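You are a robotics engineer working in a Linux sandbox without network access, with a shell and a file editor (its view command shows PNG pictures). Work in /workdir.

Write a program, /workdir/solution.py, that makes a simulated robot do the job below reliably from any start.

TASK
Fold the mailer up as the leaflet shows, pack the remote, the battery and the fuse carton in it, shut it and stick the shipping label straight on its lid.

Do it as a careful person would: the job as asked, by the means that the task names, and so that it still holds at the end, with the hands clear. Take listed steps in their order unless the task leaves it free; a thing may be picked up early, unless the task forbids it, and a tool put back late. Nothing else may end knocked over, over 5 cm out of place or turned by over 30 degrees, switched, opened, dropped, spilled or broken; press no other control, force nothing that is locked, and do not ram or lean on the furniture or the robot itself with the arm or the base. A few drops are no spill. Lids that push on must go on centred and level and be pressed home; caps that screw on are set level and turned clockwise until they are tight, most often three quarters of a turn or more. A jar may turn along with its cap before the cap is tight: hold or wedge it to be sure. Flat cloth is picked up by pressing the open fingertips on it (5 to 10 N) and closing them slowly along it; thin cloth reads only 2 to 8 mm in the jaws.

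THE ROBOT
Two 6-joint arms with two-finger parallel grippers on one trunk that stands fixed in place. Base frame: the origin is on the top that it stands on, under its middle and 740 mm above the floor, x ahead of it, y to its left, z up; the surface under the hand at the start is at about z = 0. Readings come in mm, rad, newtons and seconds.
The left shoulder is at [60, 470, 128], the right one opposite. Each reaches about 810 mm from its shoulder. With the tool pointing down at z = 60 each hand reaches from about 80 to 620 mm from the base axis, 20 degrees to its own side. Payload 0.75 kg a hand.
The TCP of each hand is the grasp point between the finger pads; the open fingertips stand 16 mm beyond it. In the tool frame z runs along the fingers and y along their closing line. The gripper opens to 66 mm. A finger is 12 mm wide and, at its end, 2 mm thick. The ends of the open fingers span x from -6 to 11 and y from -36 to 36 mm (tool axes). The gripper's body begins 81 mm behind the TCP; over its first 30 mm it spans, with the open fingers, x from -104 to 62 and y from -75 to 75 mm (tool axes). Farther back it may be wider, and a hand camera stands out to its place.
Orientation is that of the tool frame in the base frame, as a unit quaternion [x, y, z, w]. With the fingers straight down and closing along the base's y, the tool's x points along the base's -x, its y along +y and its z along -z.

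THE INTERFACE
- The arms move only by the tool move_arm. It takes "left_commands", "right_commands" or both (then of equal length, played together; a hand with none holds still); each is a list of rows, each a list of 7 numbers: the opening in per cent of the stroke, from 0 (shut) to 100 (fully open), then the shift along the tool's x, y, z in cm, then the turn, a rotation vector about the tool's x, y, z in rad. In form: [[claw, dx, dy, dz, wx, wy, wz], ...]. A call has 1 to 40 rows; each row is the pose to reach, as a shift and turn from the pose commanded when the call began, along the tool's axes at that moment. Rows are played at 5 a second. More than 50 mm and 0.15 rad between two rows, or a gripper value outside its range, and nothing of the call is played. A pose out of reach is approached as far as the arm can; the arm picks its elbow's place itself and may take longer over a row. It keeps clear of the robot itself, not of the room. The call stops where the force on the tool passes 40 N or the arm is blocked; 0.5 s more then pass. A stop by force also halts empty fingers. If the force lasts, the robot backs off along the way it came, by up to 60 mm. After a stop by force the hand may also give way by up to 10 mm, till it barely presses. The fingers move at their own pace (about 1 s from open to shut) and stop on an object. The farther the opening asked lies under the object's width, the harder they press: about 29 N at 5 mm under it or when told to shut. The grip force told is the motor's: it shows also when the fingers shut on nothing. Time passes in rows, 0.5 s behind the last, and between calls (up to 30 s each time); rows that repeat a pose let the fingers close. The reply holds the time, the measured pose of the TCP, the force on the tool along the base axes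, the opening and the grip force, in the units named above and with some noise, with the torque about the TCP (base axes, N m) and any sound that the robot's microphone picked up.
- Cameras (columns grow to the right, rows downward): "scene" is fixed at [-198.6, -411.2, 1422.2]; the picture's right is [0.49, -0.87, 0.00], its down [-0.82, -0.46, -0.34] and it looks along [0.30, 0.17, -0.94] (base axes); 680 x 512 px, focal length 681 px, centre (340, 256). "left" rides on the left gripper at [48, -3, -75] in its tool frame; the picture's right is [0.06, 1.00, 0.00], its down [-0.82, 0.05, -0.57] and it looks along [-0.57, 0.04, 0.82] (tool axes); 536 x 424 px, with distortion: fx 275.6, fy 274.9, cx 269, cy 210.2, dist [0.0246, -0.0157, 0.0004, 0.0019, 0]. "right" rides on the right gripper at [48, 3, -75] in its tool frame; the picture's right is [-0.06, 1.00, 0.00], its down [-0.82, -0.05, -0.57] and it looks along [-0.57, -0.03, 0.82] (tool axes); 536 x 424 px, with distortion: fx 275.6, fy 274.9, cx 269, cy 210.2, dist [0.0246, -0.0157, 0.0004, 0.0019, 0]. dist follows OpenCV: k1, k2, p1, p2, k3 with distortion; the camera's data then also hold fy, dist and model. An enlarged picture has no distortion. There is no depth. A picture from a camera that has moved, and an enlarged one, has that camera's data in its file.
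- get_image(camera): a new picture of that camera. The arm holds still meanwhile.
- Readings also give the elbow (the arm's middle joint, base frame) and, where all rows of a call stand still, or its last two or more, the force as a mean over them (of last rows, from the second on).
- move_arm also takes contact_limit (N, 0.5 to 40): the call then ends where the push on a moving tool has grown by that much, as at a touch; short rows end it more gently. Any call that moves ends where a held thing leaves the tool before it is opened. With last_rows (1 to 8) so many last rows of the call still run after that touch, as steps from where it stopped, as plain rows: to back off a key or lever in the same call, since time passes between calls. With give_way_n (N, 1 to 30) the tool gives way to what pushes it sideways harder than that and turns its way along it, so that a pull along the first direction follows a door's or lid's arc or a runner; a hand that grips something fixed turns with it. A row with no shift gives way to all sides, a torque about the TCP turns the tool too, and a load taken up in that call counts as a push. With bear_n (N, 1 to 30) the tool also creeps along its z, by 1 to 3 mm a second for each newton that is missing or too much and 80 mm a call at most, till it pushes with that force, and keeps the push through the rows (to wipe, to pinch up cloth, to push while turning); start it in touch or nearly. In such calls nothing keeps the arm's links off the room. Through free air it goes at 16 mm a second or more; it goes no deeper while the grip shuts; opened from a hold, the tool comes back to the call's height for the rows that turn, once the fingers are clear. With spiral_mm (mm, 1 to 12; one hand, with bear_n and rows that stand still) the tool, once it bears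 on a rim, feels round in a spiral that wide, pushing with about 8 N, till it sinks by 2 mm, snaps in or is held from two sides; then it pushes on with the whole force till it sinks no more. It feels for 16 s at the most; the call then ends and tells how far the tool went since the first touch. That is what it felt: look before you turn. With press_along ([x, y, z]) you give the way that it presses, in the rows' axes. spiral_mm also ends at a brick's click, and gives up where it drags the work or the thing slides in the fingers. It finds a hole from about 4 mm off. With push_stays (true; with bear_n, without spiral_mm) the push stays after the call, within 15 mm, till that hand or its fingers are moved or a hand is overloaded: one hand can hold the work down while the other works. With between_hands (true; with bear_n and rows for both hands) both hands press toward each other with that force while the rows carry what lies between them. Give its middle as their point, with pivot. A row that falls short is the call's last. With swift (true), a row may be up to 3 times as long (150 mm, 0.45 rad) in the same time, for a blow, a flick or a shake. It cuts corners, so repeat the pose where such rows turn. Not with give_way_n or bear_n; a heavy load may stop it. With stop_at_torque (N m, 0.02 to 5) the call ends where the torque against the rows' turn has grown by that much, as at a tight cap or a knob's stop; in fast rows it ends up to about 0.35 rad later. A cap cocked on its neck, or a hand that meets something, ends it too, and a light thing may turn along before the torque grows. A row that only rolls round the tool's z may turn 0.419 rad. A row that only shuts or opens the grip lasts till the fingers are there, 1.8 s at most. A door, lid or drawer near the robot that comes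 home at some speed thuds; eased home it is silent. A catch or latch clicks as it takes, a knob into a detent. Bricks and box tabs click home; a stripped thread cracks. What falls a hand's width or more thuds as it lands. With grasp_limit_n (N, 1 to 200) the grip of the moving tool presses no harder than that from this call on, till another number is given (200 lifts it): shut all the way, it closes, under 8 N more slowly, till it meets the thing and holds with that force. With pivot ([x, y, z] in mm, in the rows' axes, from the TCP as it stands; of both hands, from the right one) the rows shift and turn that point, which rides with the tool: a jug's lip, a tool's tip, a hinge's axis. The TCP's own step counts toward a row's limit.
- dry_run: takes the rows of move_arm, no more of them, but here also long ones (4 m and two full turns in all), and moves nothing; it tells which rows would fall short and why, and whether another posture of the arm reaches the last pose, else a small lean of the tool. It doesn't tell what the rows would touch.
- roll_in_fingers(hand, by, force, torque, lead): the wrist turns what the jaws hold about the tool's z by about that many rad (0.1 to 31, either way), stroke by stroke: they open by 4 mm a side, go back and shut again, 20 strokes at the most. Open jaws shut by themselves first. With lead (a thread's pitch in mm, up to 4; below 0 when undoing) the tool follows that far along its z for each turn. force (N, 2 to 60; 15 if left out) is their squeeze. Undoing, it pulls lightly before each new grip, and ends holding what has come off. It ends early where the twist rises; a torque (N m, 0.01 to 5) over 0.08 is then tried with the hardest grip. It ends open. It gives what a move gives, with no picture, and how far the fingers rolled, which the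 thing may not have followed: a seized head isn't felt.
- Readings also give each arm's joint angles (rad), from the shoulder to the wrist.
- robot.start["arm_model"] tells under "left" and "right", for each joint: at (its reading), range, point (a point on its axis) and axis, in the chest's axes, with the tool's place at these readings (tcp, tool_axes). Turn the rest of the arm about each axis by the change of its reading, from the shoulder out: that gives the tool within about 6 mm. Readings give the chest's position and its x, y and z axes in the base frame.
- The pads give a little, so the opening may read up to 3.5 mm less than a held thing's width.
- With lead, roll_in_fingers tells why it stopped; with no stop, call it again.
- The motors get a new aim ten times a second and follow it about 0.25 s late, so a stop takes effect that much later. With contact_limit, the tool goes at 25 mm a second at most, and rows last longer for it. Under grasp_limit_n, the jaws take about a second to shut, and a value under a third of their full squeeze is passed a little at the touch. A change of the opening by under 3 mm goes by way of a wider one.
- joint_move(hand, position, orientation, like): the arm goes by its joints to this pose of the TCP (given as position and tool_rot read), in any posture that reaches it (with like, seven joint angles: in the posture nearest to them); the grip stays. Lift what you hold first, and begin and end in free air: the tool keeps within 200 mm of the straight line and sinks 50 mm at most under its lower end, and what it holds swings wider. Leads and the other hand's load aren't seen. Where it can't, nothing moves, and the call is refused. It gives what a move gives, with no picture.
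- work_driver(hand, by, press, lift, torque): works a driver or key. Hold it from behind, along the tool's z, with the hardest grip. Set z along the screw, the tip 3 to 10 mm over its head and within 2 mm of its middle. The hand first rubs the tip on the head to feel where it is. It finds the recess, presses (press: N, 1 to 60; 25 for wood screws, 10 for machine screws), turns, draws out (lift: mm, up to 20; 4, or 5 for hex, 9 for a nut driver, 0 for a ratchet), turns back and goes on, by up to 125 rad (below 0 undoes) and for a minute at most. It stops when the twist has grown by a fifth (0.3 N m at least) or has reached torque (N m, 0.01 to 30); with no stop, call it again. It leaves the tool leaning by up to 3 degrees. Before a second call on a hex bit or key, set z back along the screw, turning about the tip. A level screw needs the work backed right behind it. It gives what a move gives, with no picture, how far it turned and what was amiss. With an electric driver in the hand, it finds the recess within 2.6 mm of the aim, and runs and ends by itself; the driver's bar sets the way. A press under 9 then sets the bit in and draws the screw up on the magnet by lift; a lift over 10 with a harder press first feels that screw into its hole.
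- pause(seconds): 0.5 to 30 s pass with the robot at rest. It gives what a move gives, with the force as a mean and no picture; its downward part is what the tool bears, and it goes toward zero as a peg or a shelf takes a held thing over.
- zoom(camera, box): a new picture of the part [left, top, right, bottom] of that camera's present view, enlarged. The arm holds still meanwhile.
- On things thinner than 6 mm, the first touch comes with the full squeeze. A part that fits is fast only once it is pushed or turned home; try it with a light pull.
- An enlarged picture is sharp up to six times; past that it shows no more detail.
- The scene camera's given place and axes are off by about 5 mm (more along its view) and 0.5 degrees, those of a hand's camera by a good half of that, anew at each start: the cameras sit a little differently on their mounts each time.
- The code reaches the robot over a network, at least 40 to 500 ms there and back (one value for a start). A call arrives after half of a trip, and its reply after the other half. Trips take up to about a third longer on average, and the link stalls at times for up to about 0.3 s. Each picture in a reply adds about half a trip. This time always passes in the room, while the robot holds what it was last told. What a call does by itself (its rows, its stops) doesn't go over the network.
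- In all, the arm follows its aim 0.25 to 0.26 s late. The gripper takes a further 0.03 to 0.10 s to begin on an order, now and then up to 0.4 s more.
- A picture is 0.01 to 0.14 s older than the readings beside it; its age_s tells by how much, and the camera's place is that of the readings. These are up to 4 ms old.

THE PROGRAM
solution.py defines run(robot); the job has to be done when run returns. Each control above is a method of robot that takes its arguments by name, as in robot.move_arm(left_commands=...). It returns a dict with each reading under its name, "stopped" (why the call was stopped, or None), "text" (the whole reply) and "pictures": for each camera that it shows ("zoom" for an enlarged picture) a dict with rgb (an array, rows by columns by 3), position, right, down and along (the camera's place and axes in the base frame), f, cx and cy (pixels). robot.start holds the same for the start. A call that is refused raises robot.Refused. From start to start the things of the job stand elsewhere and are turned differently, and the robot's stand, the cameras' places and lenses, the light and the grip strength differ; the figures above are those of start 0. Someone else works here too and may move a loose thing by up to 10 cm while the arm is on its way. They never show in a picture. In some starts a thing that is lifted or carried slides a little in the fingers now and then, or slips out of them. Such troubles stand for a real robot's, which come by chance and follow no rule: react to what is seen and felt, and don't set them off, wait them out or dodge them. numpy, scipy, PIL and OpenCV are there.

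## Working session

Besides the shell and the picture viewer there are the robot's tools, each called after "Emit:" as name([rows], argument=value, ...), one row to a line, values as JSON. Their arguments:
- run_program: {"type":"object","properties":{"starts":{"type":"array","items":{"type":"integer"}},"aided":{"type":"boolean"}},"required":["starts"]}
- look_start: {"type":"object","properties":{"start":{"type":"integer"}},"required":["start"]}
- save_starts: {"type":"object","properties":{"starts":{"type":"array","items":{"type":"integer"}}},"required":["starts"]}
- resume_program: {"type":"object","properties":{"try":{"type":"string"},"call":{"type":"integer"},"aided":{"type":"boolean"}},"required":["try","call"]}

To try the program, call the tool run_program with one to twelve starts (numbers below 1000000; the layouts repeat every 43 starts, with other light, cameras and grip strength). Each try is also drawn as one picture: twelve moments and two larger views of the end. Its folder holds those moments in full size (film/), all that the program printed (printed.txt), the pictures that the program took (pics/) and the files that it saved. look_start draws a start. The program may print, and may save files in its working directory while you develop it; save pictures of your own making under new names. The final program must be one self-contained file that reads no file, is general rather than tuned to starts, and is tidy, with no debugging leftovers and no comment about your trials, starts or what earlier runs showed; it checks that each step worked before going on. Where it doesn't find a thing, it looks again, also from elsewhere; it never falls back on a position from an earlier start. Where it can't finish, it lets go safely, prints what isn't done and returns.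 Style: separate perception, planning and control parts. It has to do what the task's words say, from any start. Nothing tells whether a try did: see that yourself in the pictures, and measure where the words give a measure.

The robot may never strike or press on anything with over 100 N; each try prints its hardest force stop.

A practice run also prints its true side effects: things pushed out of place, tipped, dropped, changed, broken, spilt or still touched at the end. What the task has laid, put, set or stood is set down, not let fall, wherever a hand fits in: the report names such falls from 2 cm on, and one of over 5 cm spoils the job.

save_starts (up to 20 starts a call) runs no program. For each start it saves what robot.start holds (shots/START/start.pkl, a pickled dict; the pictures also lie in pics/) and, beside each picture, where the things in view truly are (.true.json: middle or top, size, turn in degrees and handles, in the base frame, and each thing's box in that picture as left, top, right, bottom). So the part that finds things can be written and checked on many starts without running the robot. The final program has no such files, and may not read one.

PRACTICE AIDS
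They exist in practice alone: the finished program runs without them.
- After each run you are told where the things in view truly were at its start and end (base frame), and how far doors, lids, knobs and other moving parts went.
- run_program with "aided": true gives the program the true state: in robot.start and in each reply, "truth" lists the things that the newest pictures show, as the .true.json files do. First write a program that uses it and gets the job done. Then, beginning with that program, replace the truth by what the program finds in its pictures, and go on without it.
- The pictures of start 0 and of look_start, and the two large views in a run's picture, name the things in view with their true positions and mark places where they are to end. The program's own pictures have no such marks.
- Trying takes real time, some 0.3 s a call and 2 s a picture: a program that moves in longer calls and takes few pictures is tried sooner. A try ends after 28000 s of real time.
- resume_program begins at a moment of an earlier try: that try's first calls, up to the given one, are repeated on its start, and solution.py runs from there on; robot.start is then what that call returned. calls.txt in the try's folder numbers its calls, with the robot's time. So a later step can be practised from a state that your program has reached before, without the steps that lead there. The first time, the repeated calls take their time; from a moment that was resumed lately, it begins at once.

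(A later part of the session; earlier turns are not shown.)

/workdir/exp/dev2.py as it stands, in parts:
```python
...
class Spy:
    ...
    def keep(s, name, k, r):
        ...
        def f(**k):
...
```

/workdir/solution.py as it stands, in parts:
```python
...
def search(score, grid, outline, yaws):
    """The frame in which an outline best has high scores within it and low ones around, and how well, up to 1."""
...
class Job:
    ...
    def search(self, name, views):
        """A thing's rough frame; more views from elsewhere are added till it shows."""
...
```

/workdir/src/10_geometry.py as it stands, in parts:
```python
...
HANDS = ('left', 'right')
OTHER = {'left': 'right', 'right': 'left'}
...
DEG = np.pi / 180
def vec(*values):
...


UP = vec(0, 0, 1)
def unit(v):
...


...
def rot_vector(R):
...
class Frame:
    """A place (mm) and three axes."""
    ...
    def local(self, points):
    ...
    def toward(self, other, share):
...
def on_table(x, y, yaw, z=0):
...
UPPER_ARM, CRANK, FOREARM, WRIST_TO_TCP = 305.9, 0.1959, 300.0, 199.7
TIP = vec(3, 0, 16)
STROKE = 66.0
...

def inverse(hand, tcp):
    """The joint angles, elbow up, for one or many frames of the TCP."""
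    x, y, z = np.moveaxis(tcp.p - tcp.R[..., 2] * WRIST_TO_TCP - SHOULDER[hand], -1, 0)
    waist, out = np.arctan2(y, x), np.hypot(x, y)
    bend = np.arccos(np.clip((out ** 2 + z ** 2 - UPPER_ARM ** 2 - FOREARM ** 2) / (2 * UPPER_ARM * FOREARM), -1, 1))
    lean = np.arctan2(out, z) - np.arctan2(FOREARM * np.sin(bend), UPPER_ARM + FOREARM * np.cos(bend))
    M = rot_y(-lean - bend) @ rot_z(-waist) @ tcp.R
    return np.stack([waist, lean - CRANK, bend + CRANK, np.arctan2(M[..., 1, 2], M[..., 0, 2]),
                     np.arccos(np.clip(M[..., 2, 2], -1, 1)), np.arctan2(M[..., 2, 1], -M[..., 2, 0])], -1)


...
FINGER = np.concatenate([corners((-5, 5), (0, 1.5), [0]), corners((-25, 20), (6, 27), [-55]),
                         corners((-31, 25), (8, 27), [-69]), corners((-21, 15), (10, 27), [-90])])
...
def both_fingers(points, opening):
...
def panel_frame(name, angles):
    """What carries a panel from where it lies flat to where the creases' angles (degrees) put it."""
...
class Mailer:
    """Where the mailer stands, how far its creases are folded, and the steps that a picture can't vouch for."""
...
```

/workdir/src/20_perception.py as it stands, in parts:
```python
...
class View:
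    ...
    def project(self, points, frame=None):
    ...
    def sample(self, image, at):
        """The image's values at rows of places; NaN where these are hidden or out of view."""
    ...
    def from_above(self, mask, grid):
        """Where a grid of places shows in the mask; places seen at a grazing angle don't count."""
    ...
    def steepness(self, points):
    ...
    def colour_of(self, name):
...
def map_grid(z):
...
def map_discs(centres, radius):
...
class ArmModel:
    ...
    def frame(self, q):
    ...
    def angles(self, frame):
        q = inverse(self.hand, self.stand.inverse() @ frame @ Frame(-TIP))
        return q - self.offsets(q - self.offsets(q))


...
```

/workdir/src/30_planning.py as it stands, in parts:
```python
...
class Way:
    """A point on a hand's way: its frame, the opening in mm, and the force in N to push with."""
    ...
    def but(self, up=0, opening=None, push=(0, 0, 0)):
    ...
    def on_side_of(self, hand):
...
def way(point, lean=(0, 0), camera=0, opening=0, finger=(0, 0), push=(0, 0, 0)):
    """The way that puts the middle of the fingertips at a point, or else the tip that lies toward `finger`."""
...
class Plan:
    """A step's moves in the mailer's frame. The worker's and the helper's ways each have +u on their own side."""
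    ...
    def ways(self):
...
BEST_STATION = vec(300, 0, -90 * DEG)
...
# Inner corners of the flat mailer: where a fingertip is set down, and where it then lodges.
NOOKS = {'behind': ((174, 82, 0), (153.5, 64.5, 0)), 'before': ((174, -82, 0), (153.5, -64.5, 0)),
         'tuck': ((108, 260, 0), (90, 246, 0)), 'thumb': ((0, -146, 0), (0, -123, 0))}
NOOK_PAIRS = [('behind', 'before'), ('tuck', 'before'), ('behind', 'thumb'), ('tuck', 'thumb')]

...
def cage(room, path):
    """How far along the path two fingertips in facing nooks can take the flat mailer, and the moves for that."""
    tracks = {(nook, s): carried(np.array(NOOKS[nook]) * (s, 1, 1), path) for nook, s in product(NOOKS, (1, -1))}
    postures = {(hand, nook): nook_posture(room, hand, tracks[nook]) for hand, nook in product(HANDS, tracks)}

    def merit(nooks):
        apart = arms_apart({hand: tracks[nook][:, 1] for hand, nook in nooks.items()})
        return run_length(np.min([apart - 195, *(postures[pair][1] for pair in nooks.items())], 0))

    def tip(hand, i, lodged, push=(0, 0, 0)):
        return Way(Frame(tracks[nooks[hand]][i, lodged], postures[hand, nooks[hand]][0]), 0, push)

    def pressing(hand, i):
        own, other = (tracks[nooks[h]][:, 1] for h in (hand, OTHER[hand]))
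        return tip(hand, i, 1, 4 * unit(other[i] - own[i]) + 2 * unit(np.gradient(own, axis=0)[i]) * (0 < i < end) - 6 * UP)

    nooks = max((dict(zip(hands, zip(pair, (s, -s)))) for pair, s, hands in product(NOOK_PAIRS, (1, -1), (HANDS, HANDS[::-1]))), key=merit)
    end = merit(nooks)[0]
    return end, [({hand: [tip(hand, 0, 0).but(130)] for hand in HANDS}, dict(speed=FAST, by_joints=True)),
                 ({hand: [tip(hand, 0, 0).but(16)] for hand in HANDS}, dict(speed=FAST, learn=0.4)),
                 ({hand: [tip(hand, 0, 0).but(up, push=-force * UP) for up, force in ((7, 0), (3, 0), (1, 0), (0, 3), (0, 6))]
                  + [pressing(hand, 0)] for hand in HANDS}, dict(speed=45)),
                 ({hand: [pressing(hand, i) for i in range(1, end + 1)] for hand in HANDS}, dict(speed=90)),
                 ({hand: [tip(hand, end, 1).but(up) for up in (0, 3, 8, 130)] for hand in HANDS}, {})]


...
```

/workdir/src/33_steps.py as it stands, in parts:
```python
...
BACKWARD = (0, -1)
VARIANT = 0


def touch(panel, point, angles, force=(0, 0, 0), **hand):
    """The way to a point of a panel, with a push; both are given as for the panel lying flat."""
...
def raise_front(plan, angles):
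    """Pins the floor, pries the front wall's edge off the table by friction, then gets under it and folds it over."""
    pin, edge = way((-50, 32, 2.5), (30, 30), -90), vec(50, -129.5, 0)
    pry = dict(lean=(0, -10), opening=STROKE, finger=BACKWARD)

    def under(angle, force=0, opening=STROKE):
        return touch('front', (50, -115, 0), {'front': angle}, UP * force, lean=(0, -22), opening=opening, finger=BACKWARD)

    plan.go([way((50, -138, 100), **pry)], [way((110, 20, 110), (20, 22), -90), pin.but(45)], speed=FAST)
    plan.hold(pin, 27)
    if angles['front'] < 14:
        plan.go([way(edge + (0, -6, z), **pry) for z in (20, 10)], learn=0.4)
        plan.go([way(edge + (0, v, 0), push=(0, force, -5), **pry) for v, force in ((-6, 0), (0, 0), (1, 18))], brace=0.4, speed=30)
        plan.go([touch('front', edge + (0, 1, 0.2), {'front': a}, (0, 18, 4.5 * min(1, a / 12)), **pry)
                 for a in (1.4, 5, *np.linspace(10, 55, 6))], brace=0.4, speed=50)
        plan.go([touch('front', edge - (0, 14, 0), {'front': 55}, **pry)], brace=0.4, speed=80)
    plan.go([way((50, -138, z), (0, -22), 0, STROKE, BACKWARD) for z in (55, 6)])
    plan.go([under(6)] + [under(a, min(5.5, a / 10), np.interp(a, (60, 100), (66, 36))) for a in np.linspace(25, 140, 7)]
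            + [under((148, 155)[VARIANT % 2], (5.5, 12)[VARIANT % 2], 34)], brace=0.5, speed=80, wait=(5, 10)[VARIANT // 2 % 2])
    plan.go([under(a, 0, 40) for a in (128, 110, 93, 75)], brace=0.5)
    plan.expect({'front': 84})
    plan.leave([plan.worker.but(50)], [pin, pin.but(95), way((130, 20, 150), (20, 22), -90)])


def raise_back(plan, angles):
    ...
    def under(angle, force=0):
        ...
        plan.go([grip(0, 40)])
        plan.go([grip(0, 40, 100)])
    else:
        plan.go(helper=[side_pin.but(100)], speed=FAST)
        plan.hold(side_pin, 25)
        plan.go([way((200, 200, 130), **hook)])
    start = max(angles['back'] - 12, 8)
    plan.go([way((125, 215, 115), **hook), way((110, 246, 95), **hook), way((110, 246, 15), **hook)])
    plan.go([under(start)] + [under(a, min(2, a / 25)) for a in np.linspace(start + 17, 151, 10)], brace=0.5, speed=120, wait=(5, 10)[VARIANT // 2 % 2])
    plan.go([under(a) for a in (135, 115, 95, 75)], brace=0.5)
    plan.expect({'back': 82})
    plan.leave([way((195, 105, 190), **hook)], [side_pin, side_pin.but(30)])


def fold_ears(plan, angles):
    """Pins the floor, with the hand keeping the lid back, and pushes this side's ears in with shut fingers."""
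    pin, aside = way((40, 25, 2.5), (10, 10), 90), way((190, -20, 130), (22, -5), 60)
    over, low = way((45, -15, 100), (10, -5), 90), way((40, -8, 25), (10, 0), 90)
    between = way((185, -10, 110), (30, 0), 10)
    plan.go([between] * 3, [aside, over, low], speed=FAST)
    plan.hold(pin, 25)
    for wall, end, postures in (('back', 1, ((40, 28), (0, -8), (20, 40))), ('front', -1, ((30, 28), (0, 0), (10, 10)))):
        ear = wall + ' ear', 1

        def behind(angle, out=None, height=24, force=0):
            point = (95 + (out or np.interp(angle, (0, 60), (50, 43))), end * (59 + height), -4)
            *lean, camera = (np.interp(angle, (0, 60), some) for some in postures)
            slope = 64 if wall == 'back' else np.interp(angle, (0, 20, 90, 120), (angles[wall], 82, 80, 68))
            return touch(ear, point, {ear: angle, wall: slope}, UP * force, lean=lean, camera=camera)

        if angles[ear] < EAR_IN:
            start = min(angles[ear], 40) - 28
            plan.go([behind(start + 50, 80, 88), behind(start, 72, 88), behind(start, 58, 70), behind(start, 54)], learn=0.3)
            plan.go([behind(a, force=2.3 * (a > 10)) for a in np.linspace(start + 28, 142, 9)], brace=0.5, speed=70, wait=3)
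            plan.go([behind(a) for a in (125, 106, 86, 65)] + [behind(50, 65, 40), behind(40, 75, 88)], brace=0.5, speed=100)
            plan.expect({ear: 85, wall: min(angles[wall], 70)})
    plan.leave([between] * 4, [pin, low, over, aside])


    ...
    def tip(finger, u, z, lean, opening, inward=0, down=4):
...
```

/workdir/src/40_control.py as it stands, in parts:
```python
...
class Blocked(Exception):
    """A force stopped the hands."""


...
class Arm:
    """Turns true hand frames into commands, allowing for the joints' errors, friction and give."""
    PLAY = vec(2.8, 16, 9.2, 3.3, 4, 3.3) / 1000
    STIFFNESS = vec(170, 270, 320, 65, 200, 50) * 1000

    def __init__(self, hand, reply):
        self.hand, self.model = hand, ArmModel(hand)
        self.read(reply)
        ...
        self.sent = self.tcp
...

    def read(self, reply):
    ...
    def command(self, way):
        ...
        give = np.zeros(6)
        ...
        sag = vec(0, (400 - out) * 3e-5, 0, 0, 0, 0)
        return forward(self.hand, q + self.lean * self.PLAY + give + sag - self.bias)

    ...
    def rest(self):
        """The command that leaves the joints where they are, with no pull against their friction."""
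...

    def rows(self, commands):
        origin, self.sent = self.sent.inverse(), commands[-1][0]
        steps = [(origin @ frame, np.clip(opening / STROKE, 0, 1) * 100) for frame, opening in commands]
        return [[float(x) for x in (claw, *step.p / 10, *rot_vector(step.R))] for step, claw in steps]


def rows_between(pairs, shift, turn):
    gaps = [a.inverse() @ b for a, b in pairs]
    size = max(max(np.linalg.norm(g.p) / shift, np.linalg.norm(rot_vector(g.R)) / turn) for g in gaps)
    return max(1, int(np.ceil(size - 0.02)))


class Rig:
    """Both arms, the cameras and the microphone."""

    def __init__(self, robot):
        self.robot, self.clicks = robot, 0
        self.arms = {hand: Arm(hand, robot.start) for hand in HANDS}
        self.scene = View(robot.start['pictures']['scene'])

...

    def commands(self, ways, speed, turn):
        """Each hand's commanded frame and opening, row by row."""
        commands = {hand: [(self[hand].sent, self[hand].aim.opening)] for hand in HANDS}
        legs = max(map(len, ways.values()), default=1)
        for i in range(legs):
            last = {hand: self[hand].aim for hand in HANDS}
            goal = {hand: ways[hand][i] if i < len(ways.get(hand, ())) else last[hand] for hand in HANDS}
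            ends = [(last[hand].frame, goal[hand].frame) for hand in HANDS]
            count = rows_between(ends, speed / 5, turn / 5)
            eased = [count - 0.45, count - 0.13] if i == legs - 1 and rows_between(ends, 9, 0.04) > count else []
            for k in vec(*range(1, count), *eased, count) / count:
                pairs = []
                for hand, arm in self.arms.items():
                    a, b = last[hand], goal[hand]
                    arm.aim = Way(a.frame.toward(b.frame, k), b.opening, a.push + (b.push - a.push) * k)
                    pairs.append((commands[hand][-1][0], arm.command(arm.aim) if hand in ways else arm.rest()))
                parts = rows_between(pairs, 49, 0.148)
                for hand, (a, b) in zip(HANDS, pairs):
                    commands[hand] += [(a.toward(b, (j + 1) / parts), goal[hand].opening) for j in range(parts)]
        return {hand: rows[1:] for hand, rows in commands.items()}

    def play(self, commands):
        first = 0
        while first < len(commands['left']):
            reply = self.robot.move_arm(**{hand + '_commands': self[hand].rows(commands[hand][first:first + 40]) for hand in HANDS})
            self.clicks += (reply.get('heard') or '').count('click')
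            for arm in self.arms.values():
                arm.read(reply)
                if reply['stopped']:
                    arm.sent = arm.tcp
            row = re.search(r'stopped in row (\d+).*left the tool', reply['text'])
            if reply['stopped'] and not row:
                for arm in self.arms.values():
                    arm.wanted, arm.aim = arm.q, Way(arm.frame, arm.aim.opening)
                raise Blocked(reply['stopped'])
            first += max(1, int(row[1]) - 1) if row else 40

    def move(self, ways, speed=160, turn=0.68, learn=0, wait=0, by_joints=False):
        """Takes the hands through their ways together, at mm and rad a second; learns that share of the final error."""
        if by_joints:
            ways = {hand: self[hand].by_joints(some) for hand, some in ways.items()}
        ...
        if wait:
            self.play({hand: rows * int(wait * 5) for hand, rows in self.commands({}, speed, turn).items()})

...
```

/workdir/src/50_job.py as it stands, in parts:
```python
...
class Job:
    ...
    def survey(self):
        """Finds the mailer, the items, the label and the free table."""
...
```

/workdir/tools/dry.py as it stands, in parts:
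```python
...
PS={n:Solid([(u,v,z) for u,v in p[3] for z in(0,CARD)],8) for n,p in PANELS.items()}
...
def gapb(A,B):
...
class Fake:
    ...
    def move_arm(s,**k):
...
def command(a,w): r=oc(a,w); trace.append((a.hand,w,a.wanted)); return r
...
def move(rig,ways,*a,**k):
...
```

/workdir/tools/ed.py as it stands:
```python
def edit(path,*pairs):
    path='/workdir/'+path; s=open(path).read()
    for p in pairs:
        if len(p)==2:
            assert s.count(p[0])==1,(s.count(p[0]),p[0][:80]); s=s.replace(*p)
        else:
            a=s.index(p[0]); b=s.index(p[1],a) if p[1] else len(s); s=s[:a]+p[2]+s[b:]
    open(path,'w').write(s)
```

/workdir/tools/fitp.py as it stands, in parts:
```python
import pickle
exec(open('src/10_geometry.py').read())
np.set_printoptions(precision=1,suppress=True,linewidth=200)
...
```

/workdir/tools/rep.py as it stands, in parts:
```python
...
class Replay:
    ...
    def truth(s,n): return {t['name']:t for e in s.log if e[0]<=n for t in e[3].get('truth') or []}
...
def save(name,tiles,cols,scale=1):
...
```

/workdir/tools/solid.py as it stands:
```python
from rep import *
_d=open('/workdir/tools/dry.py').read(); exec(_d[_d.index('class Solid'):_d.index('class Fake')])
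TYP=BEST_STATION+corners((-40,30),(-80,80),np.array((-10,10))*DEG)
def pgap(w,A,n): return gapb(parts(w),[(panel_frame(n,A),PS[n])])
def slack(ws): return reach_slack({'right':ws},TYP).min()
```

```bash
cd /workdir && cat runs/*/out.txt runs/*/printed.txt 2>/dev/null | grep -o "out of reach.*" | sed 's/[0-9.]\+/N/g' | cut -c1-150 | sort | uniq -c | sort -rn | head; cd tools; python3 -c "
from rep import *
R=Replay('034_start39'); r=R.byn[78][3]; print(r['text'][-420:]); print(r['stopped'],[k for k in r if not k.startswith(('left','right'))])
for e in R.log:
    if 'out of reach' in e[3].get('text',''): print(e[0],e[3]['text'].split('\n')[-1][:400])
print(R.log[0][3]['arm_model']['right'])
"
```

```text
     16 out of reach, approached as far as the arm can: row N (row N: joint N at its end (N is at the shoulder); short by N mm and N rad)']
      7 out of reach, approached as far as the arm can: row N (row N: the arm would meet the other arm; short by N mm and N rad)']
      6 out of reach, approached as far as the arm can: row N (row N: the arm would meet the robot's body; short by N mm and N rad)"]
      5 out of reach, approached as far as the arm can: row N (row N: joint N, N at its end (N is at the shoulder); short by N mm and N rad)']
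      4 out of reach, approached as far as the arm can: row N (row N: the arm is stretched; short by N mm and N rad)']
      1 out of reach, approached as far as the arm can: row N (row N: the arm would meet the other arm; short by N mm and N rad)', 'the left forearm leant on 
lbow: [268.4, -281.9, 250.2]
right hand out of reach, approached as far as the arm can: row 10 (row 10: the arm is stretched; short by 18.0 mm and 0.07 rad)
left joints allow a turn about the tool's z of: [3.142, -2.793]
right joints allow a turn about the tool's z of: [4.538, -1.396]
chest position: [0.0, 0.0, 128.1]
chest axes: [[1.0, 0.0, 0.0], [0.0, 1.0, 0.0], [0.0, 0.0, 1.0]]
stops so far: 2, the hardest at 40 N
None ['stopped', 'text', 'time_s', 'chest position', 'chest axes', 'stops so far', 'truth', 'pictures']
78 stops so far: 2, the hardest at 40 N
111 stops so far: 2, the hardest at 40 N
112 stops so far: 2, the hardest at 40 N
115 stops so far: 2, the hardest at 40 N
119 stops so far: 2, the hardest at 40 N
122 stops so far: 2, the hardest at 40 N
126 stops so far: 2, the hardest at 40 N
128 stops so far: 2, the hardest at 40 N
129 stops so far: 2, the hardest at 40 N
132 stops so far: 2, the hardest at 40 N
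133 stops so far: 2, the hardest at 40 N
135 stops so far: 2, the hardest at 40 N
136 stops so far: 2, the hardest at 40 N
139 stops so far: 2, the hardest at 40 N
140 stops so far: 2, the hardest at 40 N
142 stops so far: 2, the hardest at 40 N
143 stops so far: 2, the hardest at 40 N
146 stops so far: 2, the hardest at 40 N
147 stops so far: 2, the hardest at 40 N
149 stops so far: 2, the hardest at 40 N
150 stops so far: 2, the hardest at 40 N
153 stops so far: 2, the hardest at 40 N
{'at': [0.00157, -0.06842, 0.0, 1.72875, -0.00157, 1.49156, -0.00332], 'range': [[-3.05433, 3.05433], [-1.81514, 1.22173], [0.0, 0.0], [0.03491, 3.10669], [-3.05433, 3.05433], [-1.8326, 2.19911], [-3.05433, 3.05433]], 'point': [[60.0, -470.0, -48.0], [60.0, -470.0, 0.0], [60.0, -470.0, 0.0], [98.9, -469.9, 303.4], [298.1, -469.6, 285.5], [397.7, -469.5, 276.6], [396.6, -469.6, 171.8]], 'axis': [[0.0, 0.0, 1.0], [-0.0015, 1.0, 0.0], [0.0, 0.0, 0.0], [-0.0015, 1.0, 0.0], [0.996, 0.0015, -0.0894], [-0.0017, 1.0, -0.0015], [-0.0102, -0.0015, -0.9999]], 'slides': [False, False, False, False, False, False, False], 'tcp': [395.7, -469.8, 76.8], 'tool_axes': [[-0.9999, -0.0041, 0.0094], [-0.0041, 1.0, -0.0015], [-0.0094, -0.0015, -1.0]]}
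```

```bash
cd /workdir
cat > /tmp/e.py <<'E'
def run(robot):
    def mv(tag, rows):
        r = robot.move_arm(right_commands=[[100, *x, 0, 0, 0] for x in rows])
        print(tag, r['right_position'], r['right_tool_rot'], [l for l in r['text'].split('\n') if 'row' in l]); return r
    def wiggle(tag): return mv(tag, [(0,0,-2),(0,0,-3),(0,0,-1),(0,0,0)])
    s = robot.start; print(s['right_position'], s['right_tool_rot'])
    wiggle('w0')
    import re
    r = mv('out', [(-4*k,0,0) for k in range(1,10)])
    n = int(re.search(r'can: row (\d+)', r['text'])[1])
    mv('back', [(4*k,0,0) for k in range(1,n+1)])
    wiggle('w1')
    r = robot.joint_move(hand='right', position=s['right_position'], orientation=s['right_tool_rot'], like=s['right_joint angles'])
    print('jm', r['time_s'], r['right_position'], r['text'].split('\n')[-1])
    r = wiggle('w2'); print(r['time_s'])
E
cp /tmp/e.py solution.py
```

```text
(no output)
```

Emit:
run_program(starts=[0], aided=true)

```text
start 0: the program ran to its end; ended at 9 s after 6 calls; force stops 0; side effects: none; picture: runs/035_start0/film.png
truly, at the start (base frame, mm): mailer middle [290.0, -92.0, 2.0], turned 45.0 degrees; remote middle [264.0, 201.0, 8.0], turned -106.0 degrees; mailer inside top [287.0, -89.0, 3.0], turned 45.0 degrees; battery middle [27.0, 209.0, 8.0], turned 26.0 degrees; fuse carton middle [316.0, 294.0, 8.0], turned 125.0 degrees; shipping label middle [231.0, -466.0, 75.0], turned -107.0 degrees; mailer right back ear middle [309.0, 60.0, 2.0], turned to 0.0 degrees (shut 90.0, open 0.0); mailer right lid wing middle [236.0, 121.0, 2.0], turned to 0.0 degrees (shut 90.0, open 0.0); mailer right wall top middle [411.0, 31.0, 2.0], turned to 0.0 degrees (shut 90.0, open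 0.0); mailer right inner wall middle [438.0, 59.0, 2.0], turned to 0.0 degrees (shut 90.0, open 0.0); mailer right outer wall middle [384.0, 4.0, 2.0], turned to -0.0 degrees (shut 90.0, open 0.0); mailer front wall middle [357.0, -158.0, 2.0], turned to 0.0 degrees (shut 90.0, open 0.0); mailer right front ear middle [441.0, -71.0, 2.0], turned to -0.0 degrees (shut 90.0, open 0.0); mailer back wall middle [223.0, -25.0, 2.0], turned to -0.0 degrees (shut 90.0, open 0.0); mailer left front ear middle [271.0, -244.0, 2.0], turned to -0.0 degrees (shut 90.0, open 0.0); mailer lid middle [156.0, 40.0, 2.0], turned to -0.0 degrees (shut 90.0, open 0.0)
truly, at the end (base frame, mm): mailer middle [290.0, -92.0, 2.0], turned 45.0 degrees; remote middle [264.0, 201.0, 8.0], turned -106.0 degrees; mailer inside top [287.0, -89.0, 3.0], turned 45.0 degrees; battery middle [27.0, 209.0, 8.0], turned 26.0 degrees; fuse carton middle [316.0, 294.0, 8.0], turned 125.0 degrees; shipping label middle [231.0, -466.0, 75.0], turned -107.0 degrees; mailer right back ear middle [309.0, 60.0, 2.0], turned to 0.0 degrees (shut 90.0, open 0.0); mailer right lid wing middle [236.0, 121.0, 2.0], turned to 0.0 degrees (shut 90.0, open 0.0); mailer right wall top middle [411.0, 31.0, 2.0], turned to 0.0 degrees (shut 90.0, open 0.0); mailer right inner wall middle [438.0, 59.0, 2.0], turned to 0.0 degrees (shut 90.0, open 0.0); mailer front wall middle [357.0, -158.0, 2.0], turned to 0.0 degrees (shut 90.0, open 0.0); mailer right outer wall middle [384.0, 4.0, 2.0], turned to -0.0 degrees (shut 90.0, open 0.0); mailer right front ear middle [441.0, -71.0, 2.0], turned to -0.0 degrees (shut 90.0, open 0.0); mailer left front ear middle [271.0, -244.0, 2.0], turned to -0.0 degrees (shut 90.0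, open 0.0); mailer back wall middle [223.0, -25.0, 2.0], turned to -0.0 degrees (shut 90.0, open 0.0); mailer left outer wall middle [196.0, -187.0, 2.0], turned to -0.0 degrees (shut 90.0, open 0.0)
truly, parts that move: mailer right back ear turns from 90 (shut) to 0 (open) degrees: 0 at the start, 0 to 0 on the way, 0 at the end; mailer right lid wing turns from 90 (shut) to 0 (open) degrees: 0 at the start, 0 to 0 on the way, 0 at the end; mailer right wall top turns from 90 (shut) to 0 (open) degrees: 0 at the start, 0 to 0 on the way, 0 at the end; mailer right inner wall turns from 90 (shut) to 0 (open) degrees: 0 at the start, 0 to 0 on the way, 0 at the end; mailer right outer wall turns from 90 (shut) to 0 (open) degrees: -0 at the start, -0 to -0 on the way, -0 at the end; mailer front wall turns from 90 (shut) to 0 (open) degrees: 0 at the start, 0 to 0 on the way, 0 at the end; mailer right front ear turns from 90 (shut) to 0 (open) degrees: -0 at the start, -0 to -0 on the way, -0 at the end; mailer back wall turns from 90 (shut) to 0 (open) degrees: -0 at the start, -0 to -0 on the way, -0 at the end
[331.7, -123.1, 254.1] [-0.001, 1.0, -0.005, -0.004]
w0 [332.9, -121.4, 247.8] [-0.001, 1.0, -0.012, -0.01] []
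out [435.2, -125.0, 256.1] [-0.001, 1.0, 0.002, 0.0] ['right hand out of reach, approached as far as the arm can: row 3 (row 3: the arm is stretched; short by 16.0 mm and 0.0 rad)']
back [320.1, -121.6, 249.8] [-0.001, 1.0, -0.01, -0.009] []
w1 [317.6, -121.8, 248.5] [-0.001, 1.0, -0.012, -0.011] []
jm 7.4 [329.6, -123.1, 248.8] chest axes: [[1.0, 0.0, 0.0], [0.0, 1.0, 0.0], [0.0, 0.0, 1.0]]
w2 [333.3, -119.3, 242.6] [-0.001, 1.0, -0.015, -0.013] []
9.0
```

```bash
cd /workdir/tools && cat > /tmp/e1.py <<'E'
from ed import edit
edit('src/10_geometry.py',
("def inverse(hand, tcp):","def inverse(hand, tcp, least_bend=0):"),
("""(2 * UPPER_ARM * FOREARM), -1, 1))
""","""(2 * UPPER_ARM * FOREARM), -1, 1))
    bend = np.maximum(bend, least_bend)
"""))
edit('src/20_perception.py',("frame @ Frame(-TIP))\n        return q -","frame @ Frame(-TIP), least_bend=0.22)\n        return q -"))
edit('src/40_control.py',
("""    STIFFNESS = vec(170, 270, 320, 65, 200, 50) * 1000
""","""    STIFFNESS = vec(170, 270, 320, 65, 200, 50) * 1000
    ENDS = vec(-3.03, -1.79, 0.05, -3.03, -1.81, -3.03), vec(3.03, 1.21, 3.08, 3.03, 2.18, 3.03)
"""),
("q + self.lean * self.PLAY + give + sag - self.bias)","np.clip(q + self.lean * self.PLAY + give + sag - self.bias, *self.ENDS))"),
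("    def rows(self, commands):","class Rig:",'''    def rows(self, commands):
        steps = [(self.sent.inverse() @ w.frame, np.clip(w.opening / STROKE, 0, 1) * 100) for w in commands]
        return [[float(x) for x in (claw, *step.p / 10, *rot_vector(step.R))] for step, claw in steps]


ROW_LIMITS = vec(49, 0.146)


def step_size(a, b, limits):
    step = a.frame.inverse() @ b.frame
    return max(vec(np.linalg.norm(step.p), np.linalg.norm(rot_vector(step.R))) / limits)


def rows_between(last, goal, limits):
    return max(1, int(np.ceil(max(step_size(last[hand], goal[hand], limits) for hand in HANDS) - 0.02)))


'''),
("    def commands(self, ways, speed, turn):","    def move(self",'''    def commands(self, ways, speed, turn):
        """Each hand's commanded frame and opening, row by row."""
        rows, legs = [], max(map(len, ways.values()), default=1)
        for i in range(legs):
            last = {hand: self[hand].aim for hand in HANDS}
            goal = {hand: ways[hand][i] if i < len(ways.get(hand, ())) else last[hand] for hand in HANDS}
            count = rows_between(last, goal, (speed / 5, turn / 5))
            eased = [count - 0.45, count - 0.13] if i == legs - 1 and rows_between(last, goal, (9, 0.04)) > count else []
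            for k in vec(*range(1, count), *eased, count) / count:
                rows.append({})
                for hand, arm in self.arms.items():
                    a, b = last[hand], goal[hand]
                    arm.aim = Way(a.frame.toward(b.frame, k), b.opening, a.push + (b.push - a.push) * k)
                    rows[-1][hand] = Way(arm.command(arm.aim) if hand in ways else arm.rest(), b.opening)
        return rows

    def within_limits(self, rows):
        """The row last sent and these, with others between them where a step is longer than the robot takes."""
        fine = [{hand: Way(self[hand].sent, 0) for hand in HANDS}]
        for row in rows:
            last, parts = fine[-1], rows_between(fine[-1], row, ROW_LIMITS)
            fine += [{hand: Way(last[hand].frame.toward(w.frame, (i + 1) / parts), w.opening) for hand, w in row.items()}
                     for i in range(parts)]
        return fine

    def play(self, rows):
        """Plays the rows. Where a call ends early for a harmless reason, the next one takes up from there."""
        while rows:
            rows = self.within_limits(rows)
            reply = self.robot.move_arm(**{hand + '_commands': self[hand].rows([row[hand] for row in rows[1:41]]) for hand in HANDS})
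            self.clicks += (reply.get('heard') or '').count('click')
            let_go = re.search(r'stopped in row (\\d+).*left the tool', reply['text'])
            short = re.findall(r'(left|right) hand out of reach.*?row (\\d+).*?short by ([\\d.]+) mm and ([\\d.]+) rad', reply['text'])
            played = max(1, int(let_go[1]) - 1) if let_go else int(short[0][1]) if short else min(40, len(rows) - 1)
            missed = {hand: max(vec(float(shift), float(turn)) / ROW_LIMITS) for hand, _, shift, turn in short}
            for hand, arm in self.arms.items():
                arm.read(reply)
                before, last = rows[played - 1][hand], rows[played][hand]
                share = min(missed.get(hand, 0) / max(step_size(before, last, ROW_LIMITS), 1e-6), 1)
                arm.sent = arm.tcp if reply['stopped'] else last.frame.toward(before.frame, share)
            if (reply['stopped'] and not let_go) or max(missed.values(), default=0) > 0.45:
                for arm in self.arms.values():
                    arm.wanted, arm.aim = arm.q, Way(arm.frame, arm.aim.opening)
                raise Blocked(reply['stopped'] or 'a pose is out of reach')
            rows = rows[played + 1:]

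'''),
("self.play({hand: rows * int(wait * 5) for hand, rows in self.commands({}, speed, turn).items()})","self.play(self.commands({}, speed, turn) * int(wait * 5))"),
('"""A force stopped the hands."""','"""A force, or the end of their reach, stopped the hands."""'))
edit('src/30_planning.py',
("NOOKS = {","NOOK_PAIRS","""NOOKS = {'behind': ((164, 75, 0), (153.5, 64.5, 0)), 'before': ((164, -75, 0), (153.5, -64.5, 0)),
         'tuck': ((101, 254, 0), (90, 246, 0)), 'thumb': ((0, -137, 0), (0, -123, 0))}
"""),
("    def pressing(hand, i):","    nooks = max(",'''    def entering(hand):
        outside, lodged = tracks[nooks[hand]][0]
        drag = 3.5 * unit(lodged - outside) - 5 * UP
        return ([tip(hand, 0, 0).but(up) for up in (7, 3, 1)] + [tip(hand, 0, 0, -3 * UP)]
                + [tip(hand, 0, 0, drag), tip(hand, 0, 1, drag), pressing(hand, 0)])

    def pressing(hand, i):
        own, other = (tracks[nooks[h]][:, 1] for h in (hand, OTHER[hand]))
        return tip(hand, i, 1, 3.5 * unit(other[i] - own[i]) + 3.5 * unit(np.gradient(own, axis=0)[i]) * (0 < i < end) - 5 * UP)

'''),
("""                 ({hand: [tip(hand, 0, 0).but(up, push""","""                 ({hand: [pressing(hand, i)""","""                 ({hand: entering(hand) for hand in HANDS}, dict(speed=35)),
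"""))
edit('src/33_steps.py',
("VARIANT = 0\n",""),
("under((148, 155)[VARIANT % 2], (5.5, 12)[VARIANT % 2], 34)], brace=0.5, speed=80, wait=(5, 10)[VARIANT // 2 % 2])","under(149, 6.5, 34)], brace=0.5, speed=80, wait=6)"),
("speed=120, wait=(5, 10)[VARIANT // 2 % 2])","speed=120, wait=6)"),
("(('back', 1, ((40, 28), (0, -8), (20, 40))), ('front', -1, ((30, 28), (0, 0), (10, 10))))","(('back', 1, ((40, 28), (0, -8), (20, 40))), ('front', -1, ((14, 26), (-19, 0), (70, 40))))"),
("out=None, height=24, force=0","out=None, height=20 + 4 * end, force=0"),
("(np.interp(angle, (0, 60), some) for some in postures)","(np.interp(angle, (0, 68 - 8 * end), some) for some in postures)"))
E
python3 /tmp/e1.py 2>&1 || PYTHONPATH=. python3 /tmp/e1.py; cat dry.py | head -120
```

```text
Traceback (most recent call last):
  File "/tmp/e1.py", line 1, in <module>
    from ed import edit
ModuleNotFoundError: No module named 'ed'
"""plays src on a perfect robot with true things; reports moves, clearances and joint limits.  dry.py [-v] starts"""
import sys,os,pickle,time,glob,json,traceback,numpy as np
V='-v' in sys.argv
src=''.join(open(f).read() for f in sorted(glob.glob('/workdir/src/*.py'))); exec(compile(src,'solution.py','exec')); LINES=src.splitlines()
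np.set_printoptions(precision=0,suppress=True,linewidth=200)
def truth(n):
    T={}
    for f in sorted(glob.glob(f'/workdir/shots/{n}/pics/*.true.json')):
        d=json.load(open(f))
        for t in (d if isinstance(d,list) else d['things']): T[t['name']]=t
    return T
class Solid:
    def __init__(s,c,step=14): s.faces=np.unique(ConvexHull(c).equations.round(4),axis=0); s.points=wire(np.array(c,float),step)
    def gap(s,p): return (p@s.faces[:,:3].T+s.faces[:,3]).max(1).min()
GS=[Solid(g) for g in GRIPPER]; FS={s:Solid(FINGER*(1,s,1)) for s in(1,-1)}
PS={n:Solid([(u,v,z) for u,v in p[3] for z in(0,CARD)],8) for n,p in PANELS.items()}
def parts(w): return [(w.frame,s) for s in GS]+[(w.frame@Frame((0,s*w.opening/2,0)),f) for s,f in FS.items()]
def gapb(A,B):
    g=[]
    for a,b in((A,B),(B,A)):
        p=np.concatenate([f(s.points) for f,s in a]); g+=[s.gap(f.local(p)) for f,s in b]
    return min(g)
class Fake:
    class Refused(Exception): pass
    def __init__(s,n): s.start=pickle.load(open(f'/workdir/shots/{n}/start.pkl','rb')); s.t=0; s.n=0
    def move_arm(s,**k):
        s.t+=len(k['left_commands'])/5+.8; s.n+=1; r=dict(s.start); r['stopped']=None; r['text']='time_s'
        for h in HANDS:
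            a=job.rig[h]; F=forward(h,a.wanted); r[h+'_position']=F.p; r[h+'_tool_rot']=Rotation.from_matrix(F.R).as_quat(); r[h+'_width']=a.aim.opening+2
        return r
trace=[]; oc=Arm.command
def command(a,w): r=oc(a,w); trace.append((a.hand,w,a.wanted)); return r
Arm.command=command
om=Rig.move; moving=set()
def move(rig,ways,*a,**k):
    trace.clear(); om(rig,ways,*a,**k); o=''
    P={h:[(w,q) for hh,w,q in trace if hh==h] for h in HANDS}
    g=min([gapb(parts(a),parts(b)) for (a,_),(b,_) in list(zip(*P.values()))[::-2] if np.linalg.norm(a.frame.p-b.frame.p)<330]+[99])
    if g<(15 if V else 6): o+=f' HANDS {g:.0f}'
    for h in ways:
        Q=np.array([q for _,q in P[h]])
        for j in range(6):
            if Q[:,j].min()<[-3,-1.75,.3,-3,.17,-3][j] or Q[:,j].max()>JOINT_HIGH[j]+.03: o+=f' {h[0]}q{j} {Q[:,j].min():.2f}..{Q[:,j].max():.2f}'
        if len(Q)>1 and np.abs(np.diff(Q,axis=0)).max()>.6: o+=f' {h[0]}jump {np.abs(np.diff(Q,axis=0)).max():.2f}'
        pts=np.concatenate([w.points() for w,_ in P[h]])
        for n in('tall','bases','feeder'):
            g=ROOM.only(n).gaps(pts).min()
            if g<4 and not(n=='feeder' and stage=='stick'): o+=f' {h[0]}:{n} {g:.0f}'
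        m=job.mailer
        for n in PANELS:
            c=n; mv=False
            while c: mv|=c in moving; c=PANELS[c][0]
            fr=panel_frame(n,m.angles)
            if mv or np.allclose(fr.R,np.eye(3)) or (moving and not V): continue
            if PS[n].gap((m.frame@fr).local(pts))>25: continue
            g=min(gapb(parts(w),[(m.frame@fr,PS[n])]) for w,_ in P[h])
            if g<(3 if V else 0): o+=f' {h[0]}:{n} {g:.0f}'
    if o:
        f=[f for f in traceback.extract_stack() if f.filename=='solution.py'][-1]
        print('   !',WHERE[0] if f.name=='perform' else f.name+': '+LINES[f.lineno-1].strip()[:45],'->',o)
Rig.move=move; WHERE=['']; TAG={}
og=Plan.go
def go(p,*a,**k):
    og(p,*a,**k); f=sys._getframe(1)
    while f.f_code.co_name in('hold','leave'): f=f.f_back
    TAG[id(p.moves[-1][0])]=(p,f.f_code.co_name+': '+LINES[f.f_lineno-1].strip()[:50])
Plan.go=go; op=Rig.perform
def perform(rig,moves,frame=Frame()):
    for mv in moves:
        p,WHERE[0]=TAG.get(id(mv[0]),(None,'slide')); moving.clear()
        moving.update(['x']+[k for k,v in p.result.items() if abs(v-job.mailer.angles[k])>20] if p else ['floor']); op(rig,[mv],frame)
    moving.clear(); LOG.append(WHERE[0].split(':')[0][:9]+(f'({p.hand[0]}{job.room.slack(p.ways(),pose_of(job.mailer.frame)[None])[0]:.0f})' if p else ''))
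Rig.perform=perform
fit_mailer=lambda v,e,b:(e,0); Rig.look=lambda *a:None; Job.calibrate=lambda *a:None
def find_thing(v,n): return job.label if n=='label' else job.items[n]
def spy(name,fmt):
    f=globals()[name]
    def g(*a):
        t=time.time(); r=f(*a); LOG.append(fmt(r,*a)+(f'[{time.time()-t:.1f}s]' if V else '')); return r
    globals()[name]=g
spy('best_station',lambda r,*a:f'STATION{r*(1,1,1/DEG)}'); spy('parking_place',lambda r,*a:f'PARK {a[1][:3]}{r.p[:2]}')
spy('label_options',lambda r,*a:f'LABEL {r[0][0]:.0f}{r[0][1:]}' if r else 'NOLABEL'); spy('cage',lambda r,ro,p:f'cage{r[0]}/{len(p)-1}')
spy('slide_path',lambda r,ro,m,g:f'path{ro.without(*ITEMS).gaps(carried(m.points(),r[2:])).min():.0f}')
for n in map(int,[a for a in sys.argv[1:] if a!='-v']):
    fake=Fake(n); job=Job(fake); T=truth(n); F=lambda k,z=0:on_table(*T[k]['centre'][:2],T[k]['yaw']*DEG,z); LOG=[]; TAG.clear()
    job.mailer=Mailer(F('mailer')); job.items={k:F(k) for k in ITEMS}; job.label=F('shipping label',75)
    g=map_grid(0); v=job.rig.scene; tab=clear_table([v])
    ys,xs=np.nonzero(cv2.morphologyEx(tab.astype('u1'),cv2.MORPH_OPEN,np.ones((5,5)))); clear=cv2.fillConvexPoly(np.zeros(MAP_SHAPE,'u1'),cv2.convexHull(np.c_[xs,ys].astype('i4')),1)>0
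    if n not in(5,37): clear|=(g[...,0]>-80)&(g[...,0]<690)&(abs(g[...,1])<560)
    if 'leaflet' in T: clear&=~map_area(F('leaflet')(rectangle(T['leaflet']['size'])))
    else:
        w=cv2.morphologyEx((v.from_above((v.brightness>105)&~v.table&~v.card,g)&((g[...,0]>440)|(g[...,0]<0))).astype('u1'),cv2.MORPH_CLOSE,np.ones((25,25)))>0; clear&=~w
    job.fixed=fixtures(clear,job.mailer,job.items,job.label); ROOM=job.room
    try:
        for stage in('set_up','fold','pack','shut','stick'): getattr(job,stage)()
    except CannotGoOn as e: LOG.append('FAIL '+str(e))
    print(n,' '.join(LOG).replace('.]',']').replace('. ',' '),f't={fake.t:.0f} calls={fake.n}',flush=True)
```

```bash
cd /workdir/tools && cat > /tmp/t.py <<'E'
from solid import *
M=Mailer(on_table(*BEST_STATION),{'front':85,'back':80,('front ear',1):-6})
p=Plan('right'); fold_ears(p,M.angles)
print('slack',[round(slack(m[0]['right'])) for m in p.moves if 'right' in m[0]])
pin=way((40, 25, 2.5), (10, 10), 90).on_side_of('left')
E=('front ear',1)
for m in p.moves[-4:-1]:
  print('--')
  for w in m[0]['right']:
    o=[]
    for wall in (80,92):
        # smallest ear angle at which the hand is clear, and height of first contact
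        hit=None
        for a in range(175,-30,-1):
            F=panel_frame(E,{'front':wall,E:a}); pts=F(PS[E].points)
            if gapb(parts(w)[-2:],[(F,PS[E])])<0:
                d=np.min([(f.local(pts)@s.faces[:,:3].T+s.faces[:,3]).max(1) for f,s in parts(w)],0); hit=(a,round(pts[d.argmin(),2]) if d.min()<0 else 'tip'); break
        o.append((hit,round(pgap(w,{'front':wall},'front'))))
    print(w.frame.p.round(),o,'hands',round(gapb(parts(w),parts(pin))),'wing',round(pgap(w,{'back':66},('wing',1))),'be',round(pgap(w,{'back':66,('back ear',1):80},('back ear',1))))
E
PYTHONPATH=. python3 /tmp/t.py
```

```text
Traceback (most recent call last):
  File "/tmp/t.py", line 1, in <module>
    from solid import *
  File "/workdir/tools/solid.py", line 1, in <module>
    from rep import *
  File "/workdir/tools/rep.py", line 5, in <module>
    exec(compile(''.join(open(f).read() for f in sorted(glob.glob('/workdir/src/*.py'))),'/workdir/solution.py','exec'),sol.__dict__)
    ~~~~^^^^^^^^^^^^^^^^^^^^^^^^^^^^^^^^^^^^^^^^^^^^^^^^^^^^^^^^^^^^^^^^^^^^^^^^^^^^^^^^^^^^^^^^^^^^^^^^^^^^^^^^^^^^^^^^^^^^^^^^^^^^^
  File "/workdir/solution.py", line 7, in <module>
    wiggle('w0')
    ^^^^^^
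ModuleNotFoundError: No module named 'cv2'
```

```bash
cd /workdir/tools && echo $PYTHONPATH; cat > py.sh <<'E'
#!/bin/bash
# runs stdin as python in tools/
cd /workdir/tools; cat > /workdir/tools/_t.py; python3 _t.py "$@"
E
chmod +x py.sh; ./py.sh < /tmp/t.py
```

```text
slack [63, 29, 18, 24, 20, 21, 29, 46]
--
[173. -54.  91.] [(None, 64), (None, 64)] hands 117 wing 90 be 77
[ 152. -111.   85.] [(None, 47), (None, 53)] hands 126 wing 132 be 102
[ 140. -102.   68.] [(None, 38), (None, 42)] hands 104 wing 123 be 96
[137. -95.  14.] [((-24, 50), 34), (None, 38)] hands 95 wing 103 be 81
--
[144. -71.  17.] [((7, 58), 30), ((-7, 58), 35)] hands 87 wing 89 be 73
[144. -56.  18.] [((25, 57), 29), ((13, 'tip'), 29)] hands 83 wing 75 be 62
[138. -42.  20.] [((39, 59), 26), ((32, 54), 24)] hands 81 wing 74 be 50
[128. -32.  22.] [((56, 66), 26), ((46, 53), 19)] hands 65 wing 57 be 38
[116. -24.  23.] [((75, 'tip'), 26), ((69, 'tip'), 21)] hands 50 wing 46 be 29
[103. -20.  25.] [((89, 'tip'), 23), ((89, 'tip'), 17)] hands 44 wing 41 be 19
[ 89. -22.  29.] [((106, 42), 15), ((110, 64), 9)] hands 34 wing 39 be 18
[ 76. -29.  31.] [((127, 'tip'), 8), ((175, 70), -3)] hands 30 wing 52 be 26
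[ 65. -36.  28.] [((169, 'tip'), 2), ((175, 70), -9)] hands 30 wing 58 be 23
--
[ 75. -29.  31.] [((129, 'tip'), 8), ((175, 70), -3)] hands 30 wing 53 be 27
[ 88. -22.  29.] [((107, 42), 15), ((112, 64), 9)] hands 34 wing 40 be 19
[103. -20.  25.] [((88, 'tip'), 23), ((88, 'tip'), 17)] hands 44 wing 41 be 19
[118. -25.  23.] [((72, 'tip'), 26), ((65, 'tip'), 22)] hands 54 wing 47 be 30
[141. -19.  48.] [(None, 42), ((41, 53), 34)] hands 71 wing 60 be 36
[156. -29.  95.] [(None, 52), (None, 52)] hands 97 wing 77 be 59
```

```bash
cd /workdir/tools && ./py.sh <<'E'
from solid import *
pin=way((40, 25, 2.5), (10, 10), 90).on_side_of('left'); E=('front ear',1)
FP=np.concatenate(both_fingers(FINGER,0))
def ev(e,lean,cam):
    w=touch(E,(95+np.interp(e,(0,60),(50,43)),-75,-4),{E:e,'front':85},lean=lean,camera=cam)
    n=vec(-np.sin(e*DEG),np.cos(e*DEG),0); P=FP@w.frame.R.T; tip=FP[:,2]==0; mid=FP[:,2]==-55
    i=(P[mid]@n).argmax(); flare=np.arctan2((P[mid]@n)[i]-(P[tip]@n).max(),P[mid][i,2])/DEG
    return w,flare
for name,f in dict(now=lambda e:(np.interp(e,(0,76),(14,26)),np.interp(e,(0,76),(-19,0)),np.interp(e,(0,76),(70,40))),
   a=lambda e:(25*np.sin(min(e,90)*DEG),-25*np.cos(min(e,90)*DEG),min(e,90)),
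   b=lambda e:(np.interp(e,(0,70),(5,26)),np.interp(e,(30,100),(-22,0)),np.interp(e,(0,90),(90,95))),
   c=lambda e:(np.interp(e,(0,90),(5,22)),np.interp(e,(30,100),(-19,0)),np.interp(e,(0,90),(90,150)))).items():
    print(name,end=': ')
    for e in (0,15,30,45,60,90,120,140):
        a,b,c=f(e); w,fl=ev(e,(a,b),c); print(f'{e}: f{fl:.0f} s{slack([w]):.0f} h{gapb(parts(w),parts(pin)):.0f} w{pgap(w,{"front":75},"front"):.0f}',end=' | ')
    print()
E
```

```text
now: 0: f3 s22 h88 w30 | 15: f8 s26 h84 w26 | 30: f9 s31 h81 w26 | 45: f7 s28 h69 w28 | 60: f5 s26 h56 w28 | 90: f4 s31 h44 w25 | 120: f0 s30 h30 w16 | 140: f10 s29 h24 w8 | 
a: 0: f-0 s53 h70 w19 | 15: f-0 s33 h75 w19 | 30: f-0 s21 h66 w20 | 45: f-0 s18 h68 w23 | 60: f-0 s22 h64 w22 | 90: f-0 s-25 h43 w31 | 120: f9 s-15 h29 w26 | 140: f14 s-10 h35 w17 | 
b: 0: f-6 s40 h94 w28 | 15: f-3 s26 h84 w30 | 30: f-1 s15 h73 w29 | 45: f2 s2 h63 w27 | 60: f2 s-20 h57 w23 | 90: f-0 s-25 h42 w26 | 120: f8 s-24 h37 w26 | 140: f14 s-28 h41 w18 | 
c: 0: f-3 s46 h92 w28 | 15: f-3 s39 h85 w26 | 30: f-2 s26 h72 w24 | 45: f1 s-20 h66 w23 | 60: f3 s-20 h65 w23 | 90: f3 s-15 h55 w25 | 120: f9 s-19 h36 w18 | 140: f12 s-19 h32 w9 | 
```

```bash
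cd /workdir/tools && ./py.sh <<'E'
from ed import edit
edit('src/33_steps.py',
("    for wall, end, postures in (('back'","        ear = wall","""    for wall, end, postures in (('back', 1, ((40, 30, 28), (0, -7, -8), (20, 37, 40))),
                                ('front', -1, ((0, 19, 27), (-25, -16, -2), (0, 50, 42)))):
"""),
("(0, 68 - 8 * end), some","(0, 50, 90), some"))
E
./py.sh <<'E'
from rep import *
tiles=[]
for d in ('034_start56','034_start58'):
    r=Replay(d); job=Job(r); keep=[]; os_=Job.search
    job.search=lambda n,v:(keep.append(v),os_(job,n,v))[1]
    job.survey(); views=keep[0]
    g=map_grid(13); S=np.array([[v.sample(v.rgb[...,c],v.project(g)) for c in range(3)] for v in views])
    import warnings; warnings.simplefilter('ignore'); im=np.nan_to_num(np.moveaxis(np.nanmedian(S,0),0,-1))*1.5
    hits=misses=0
    for view in views:
        w=view.steepness(g)**4; hits=hits+w*view.from_above(view.colour_of('battery'),g); misses=misses+w*view.from_above(view.table|view.card,g)
    sc=np.stack([(hits>2*misses)*255,(misses>0)*90*(hits<=2*misses),np.clip(hits*200,0,255)],-1)*1.
    t=r.truth(17)['battery']; im[map_discs([t['centre']],8)]=(0,255,0); im[map_discs([job.items['battery'].p],8)]=(255,0,0)
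    print(t['centre'],job.items['battery'].p)
    tiles+=[x.transpose(1,0,2)[::-1,::-1] for x in (im,sc)]
save('/tmp/a.png',tiles,2,1.5)
E
```

```text
[196.0, 446.0, 8.0] [324. 400.   0.]
[110.0, 222.0, 8.0] [380. 388.   0.]
```

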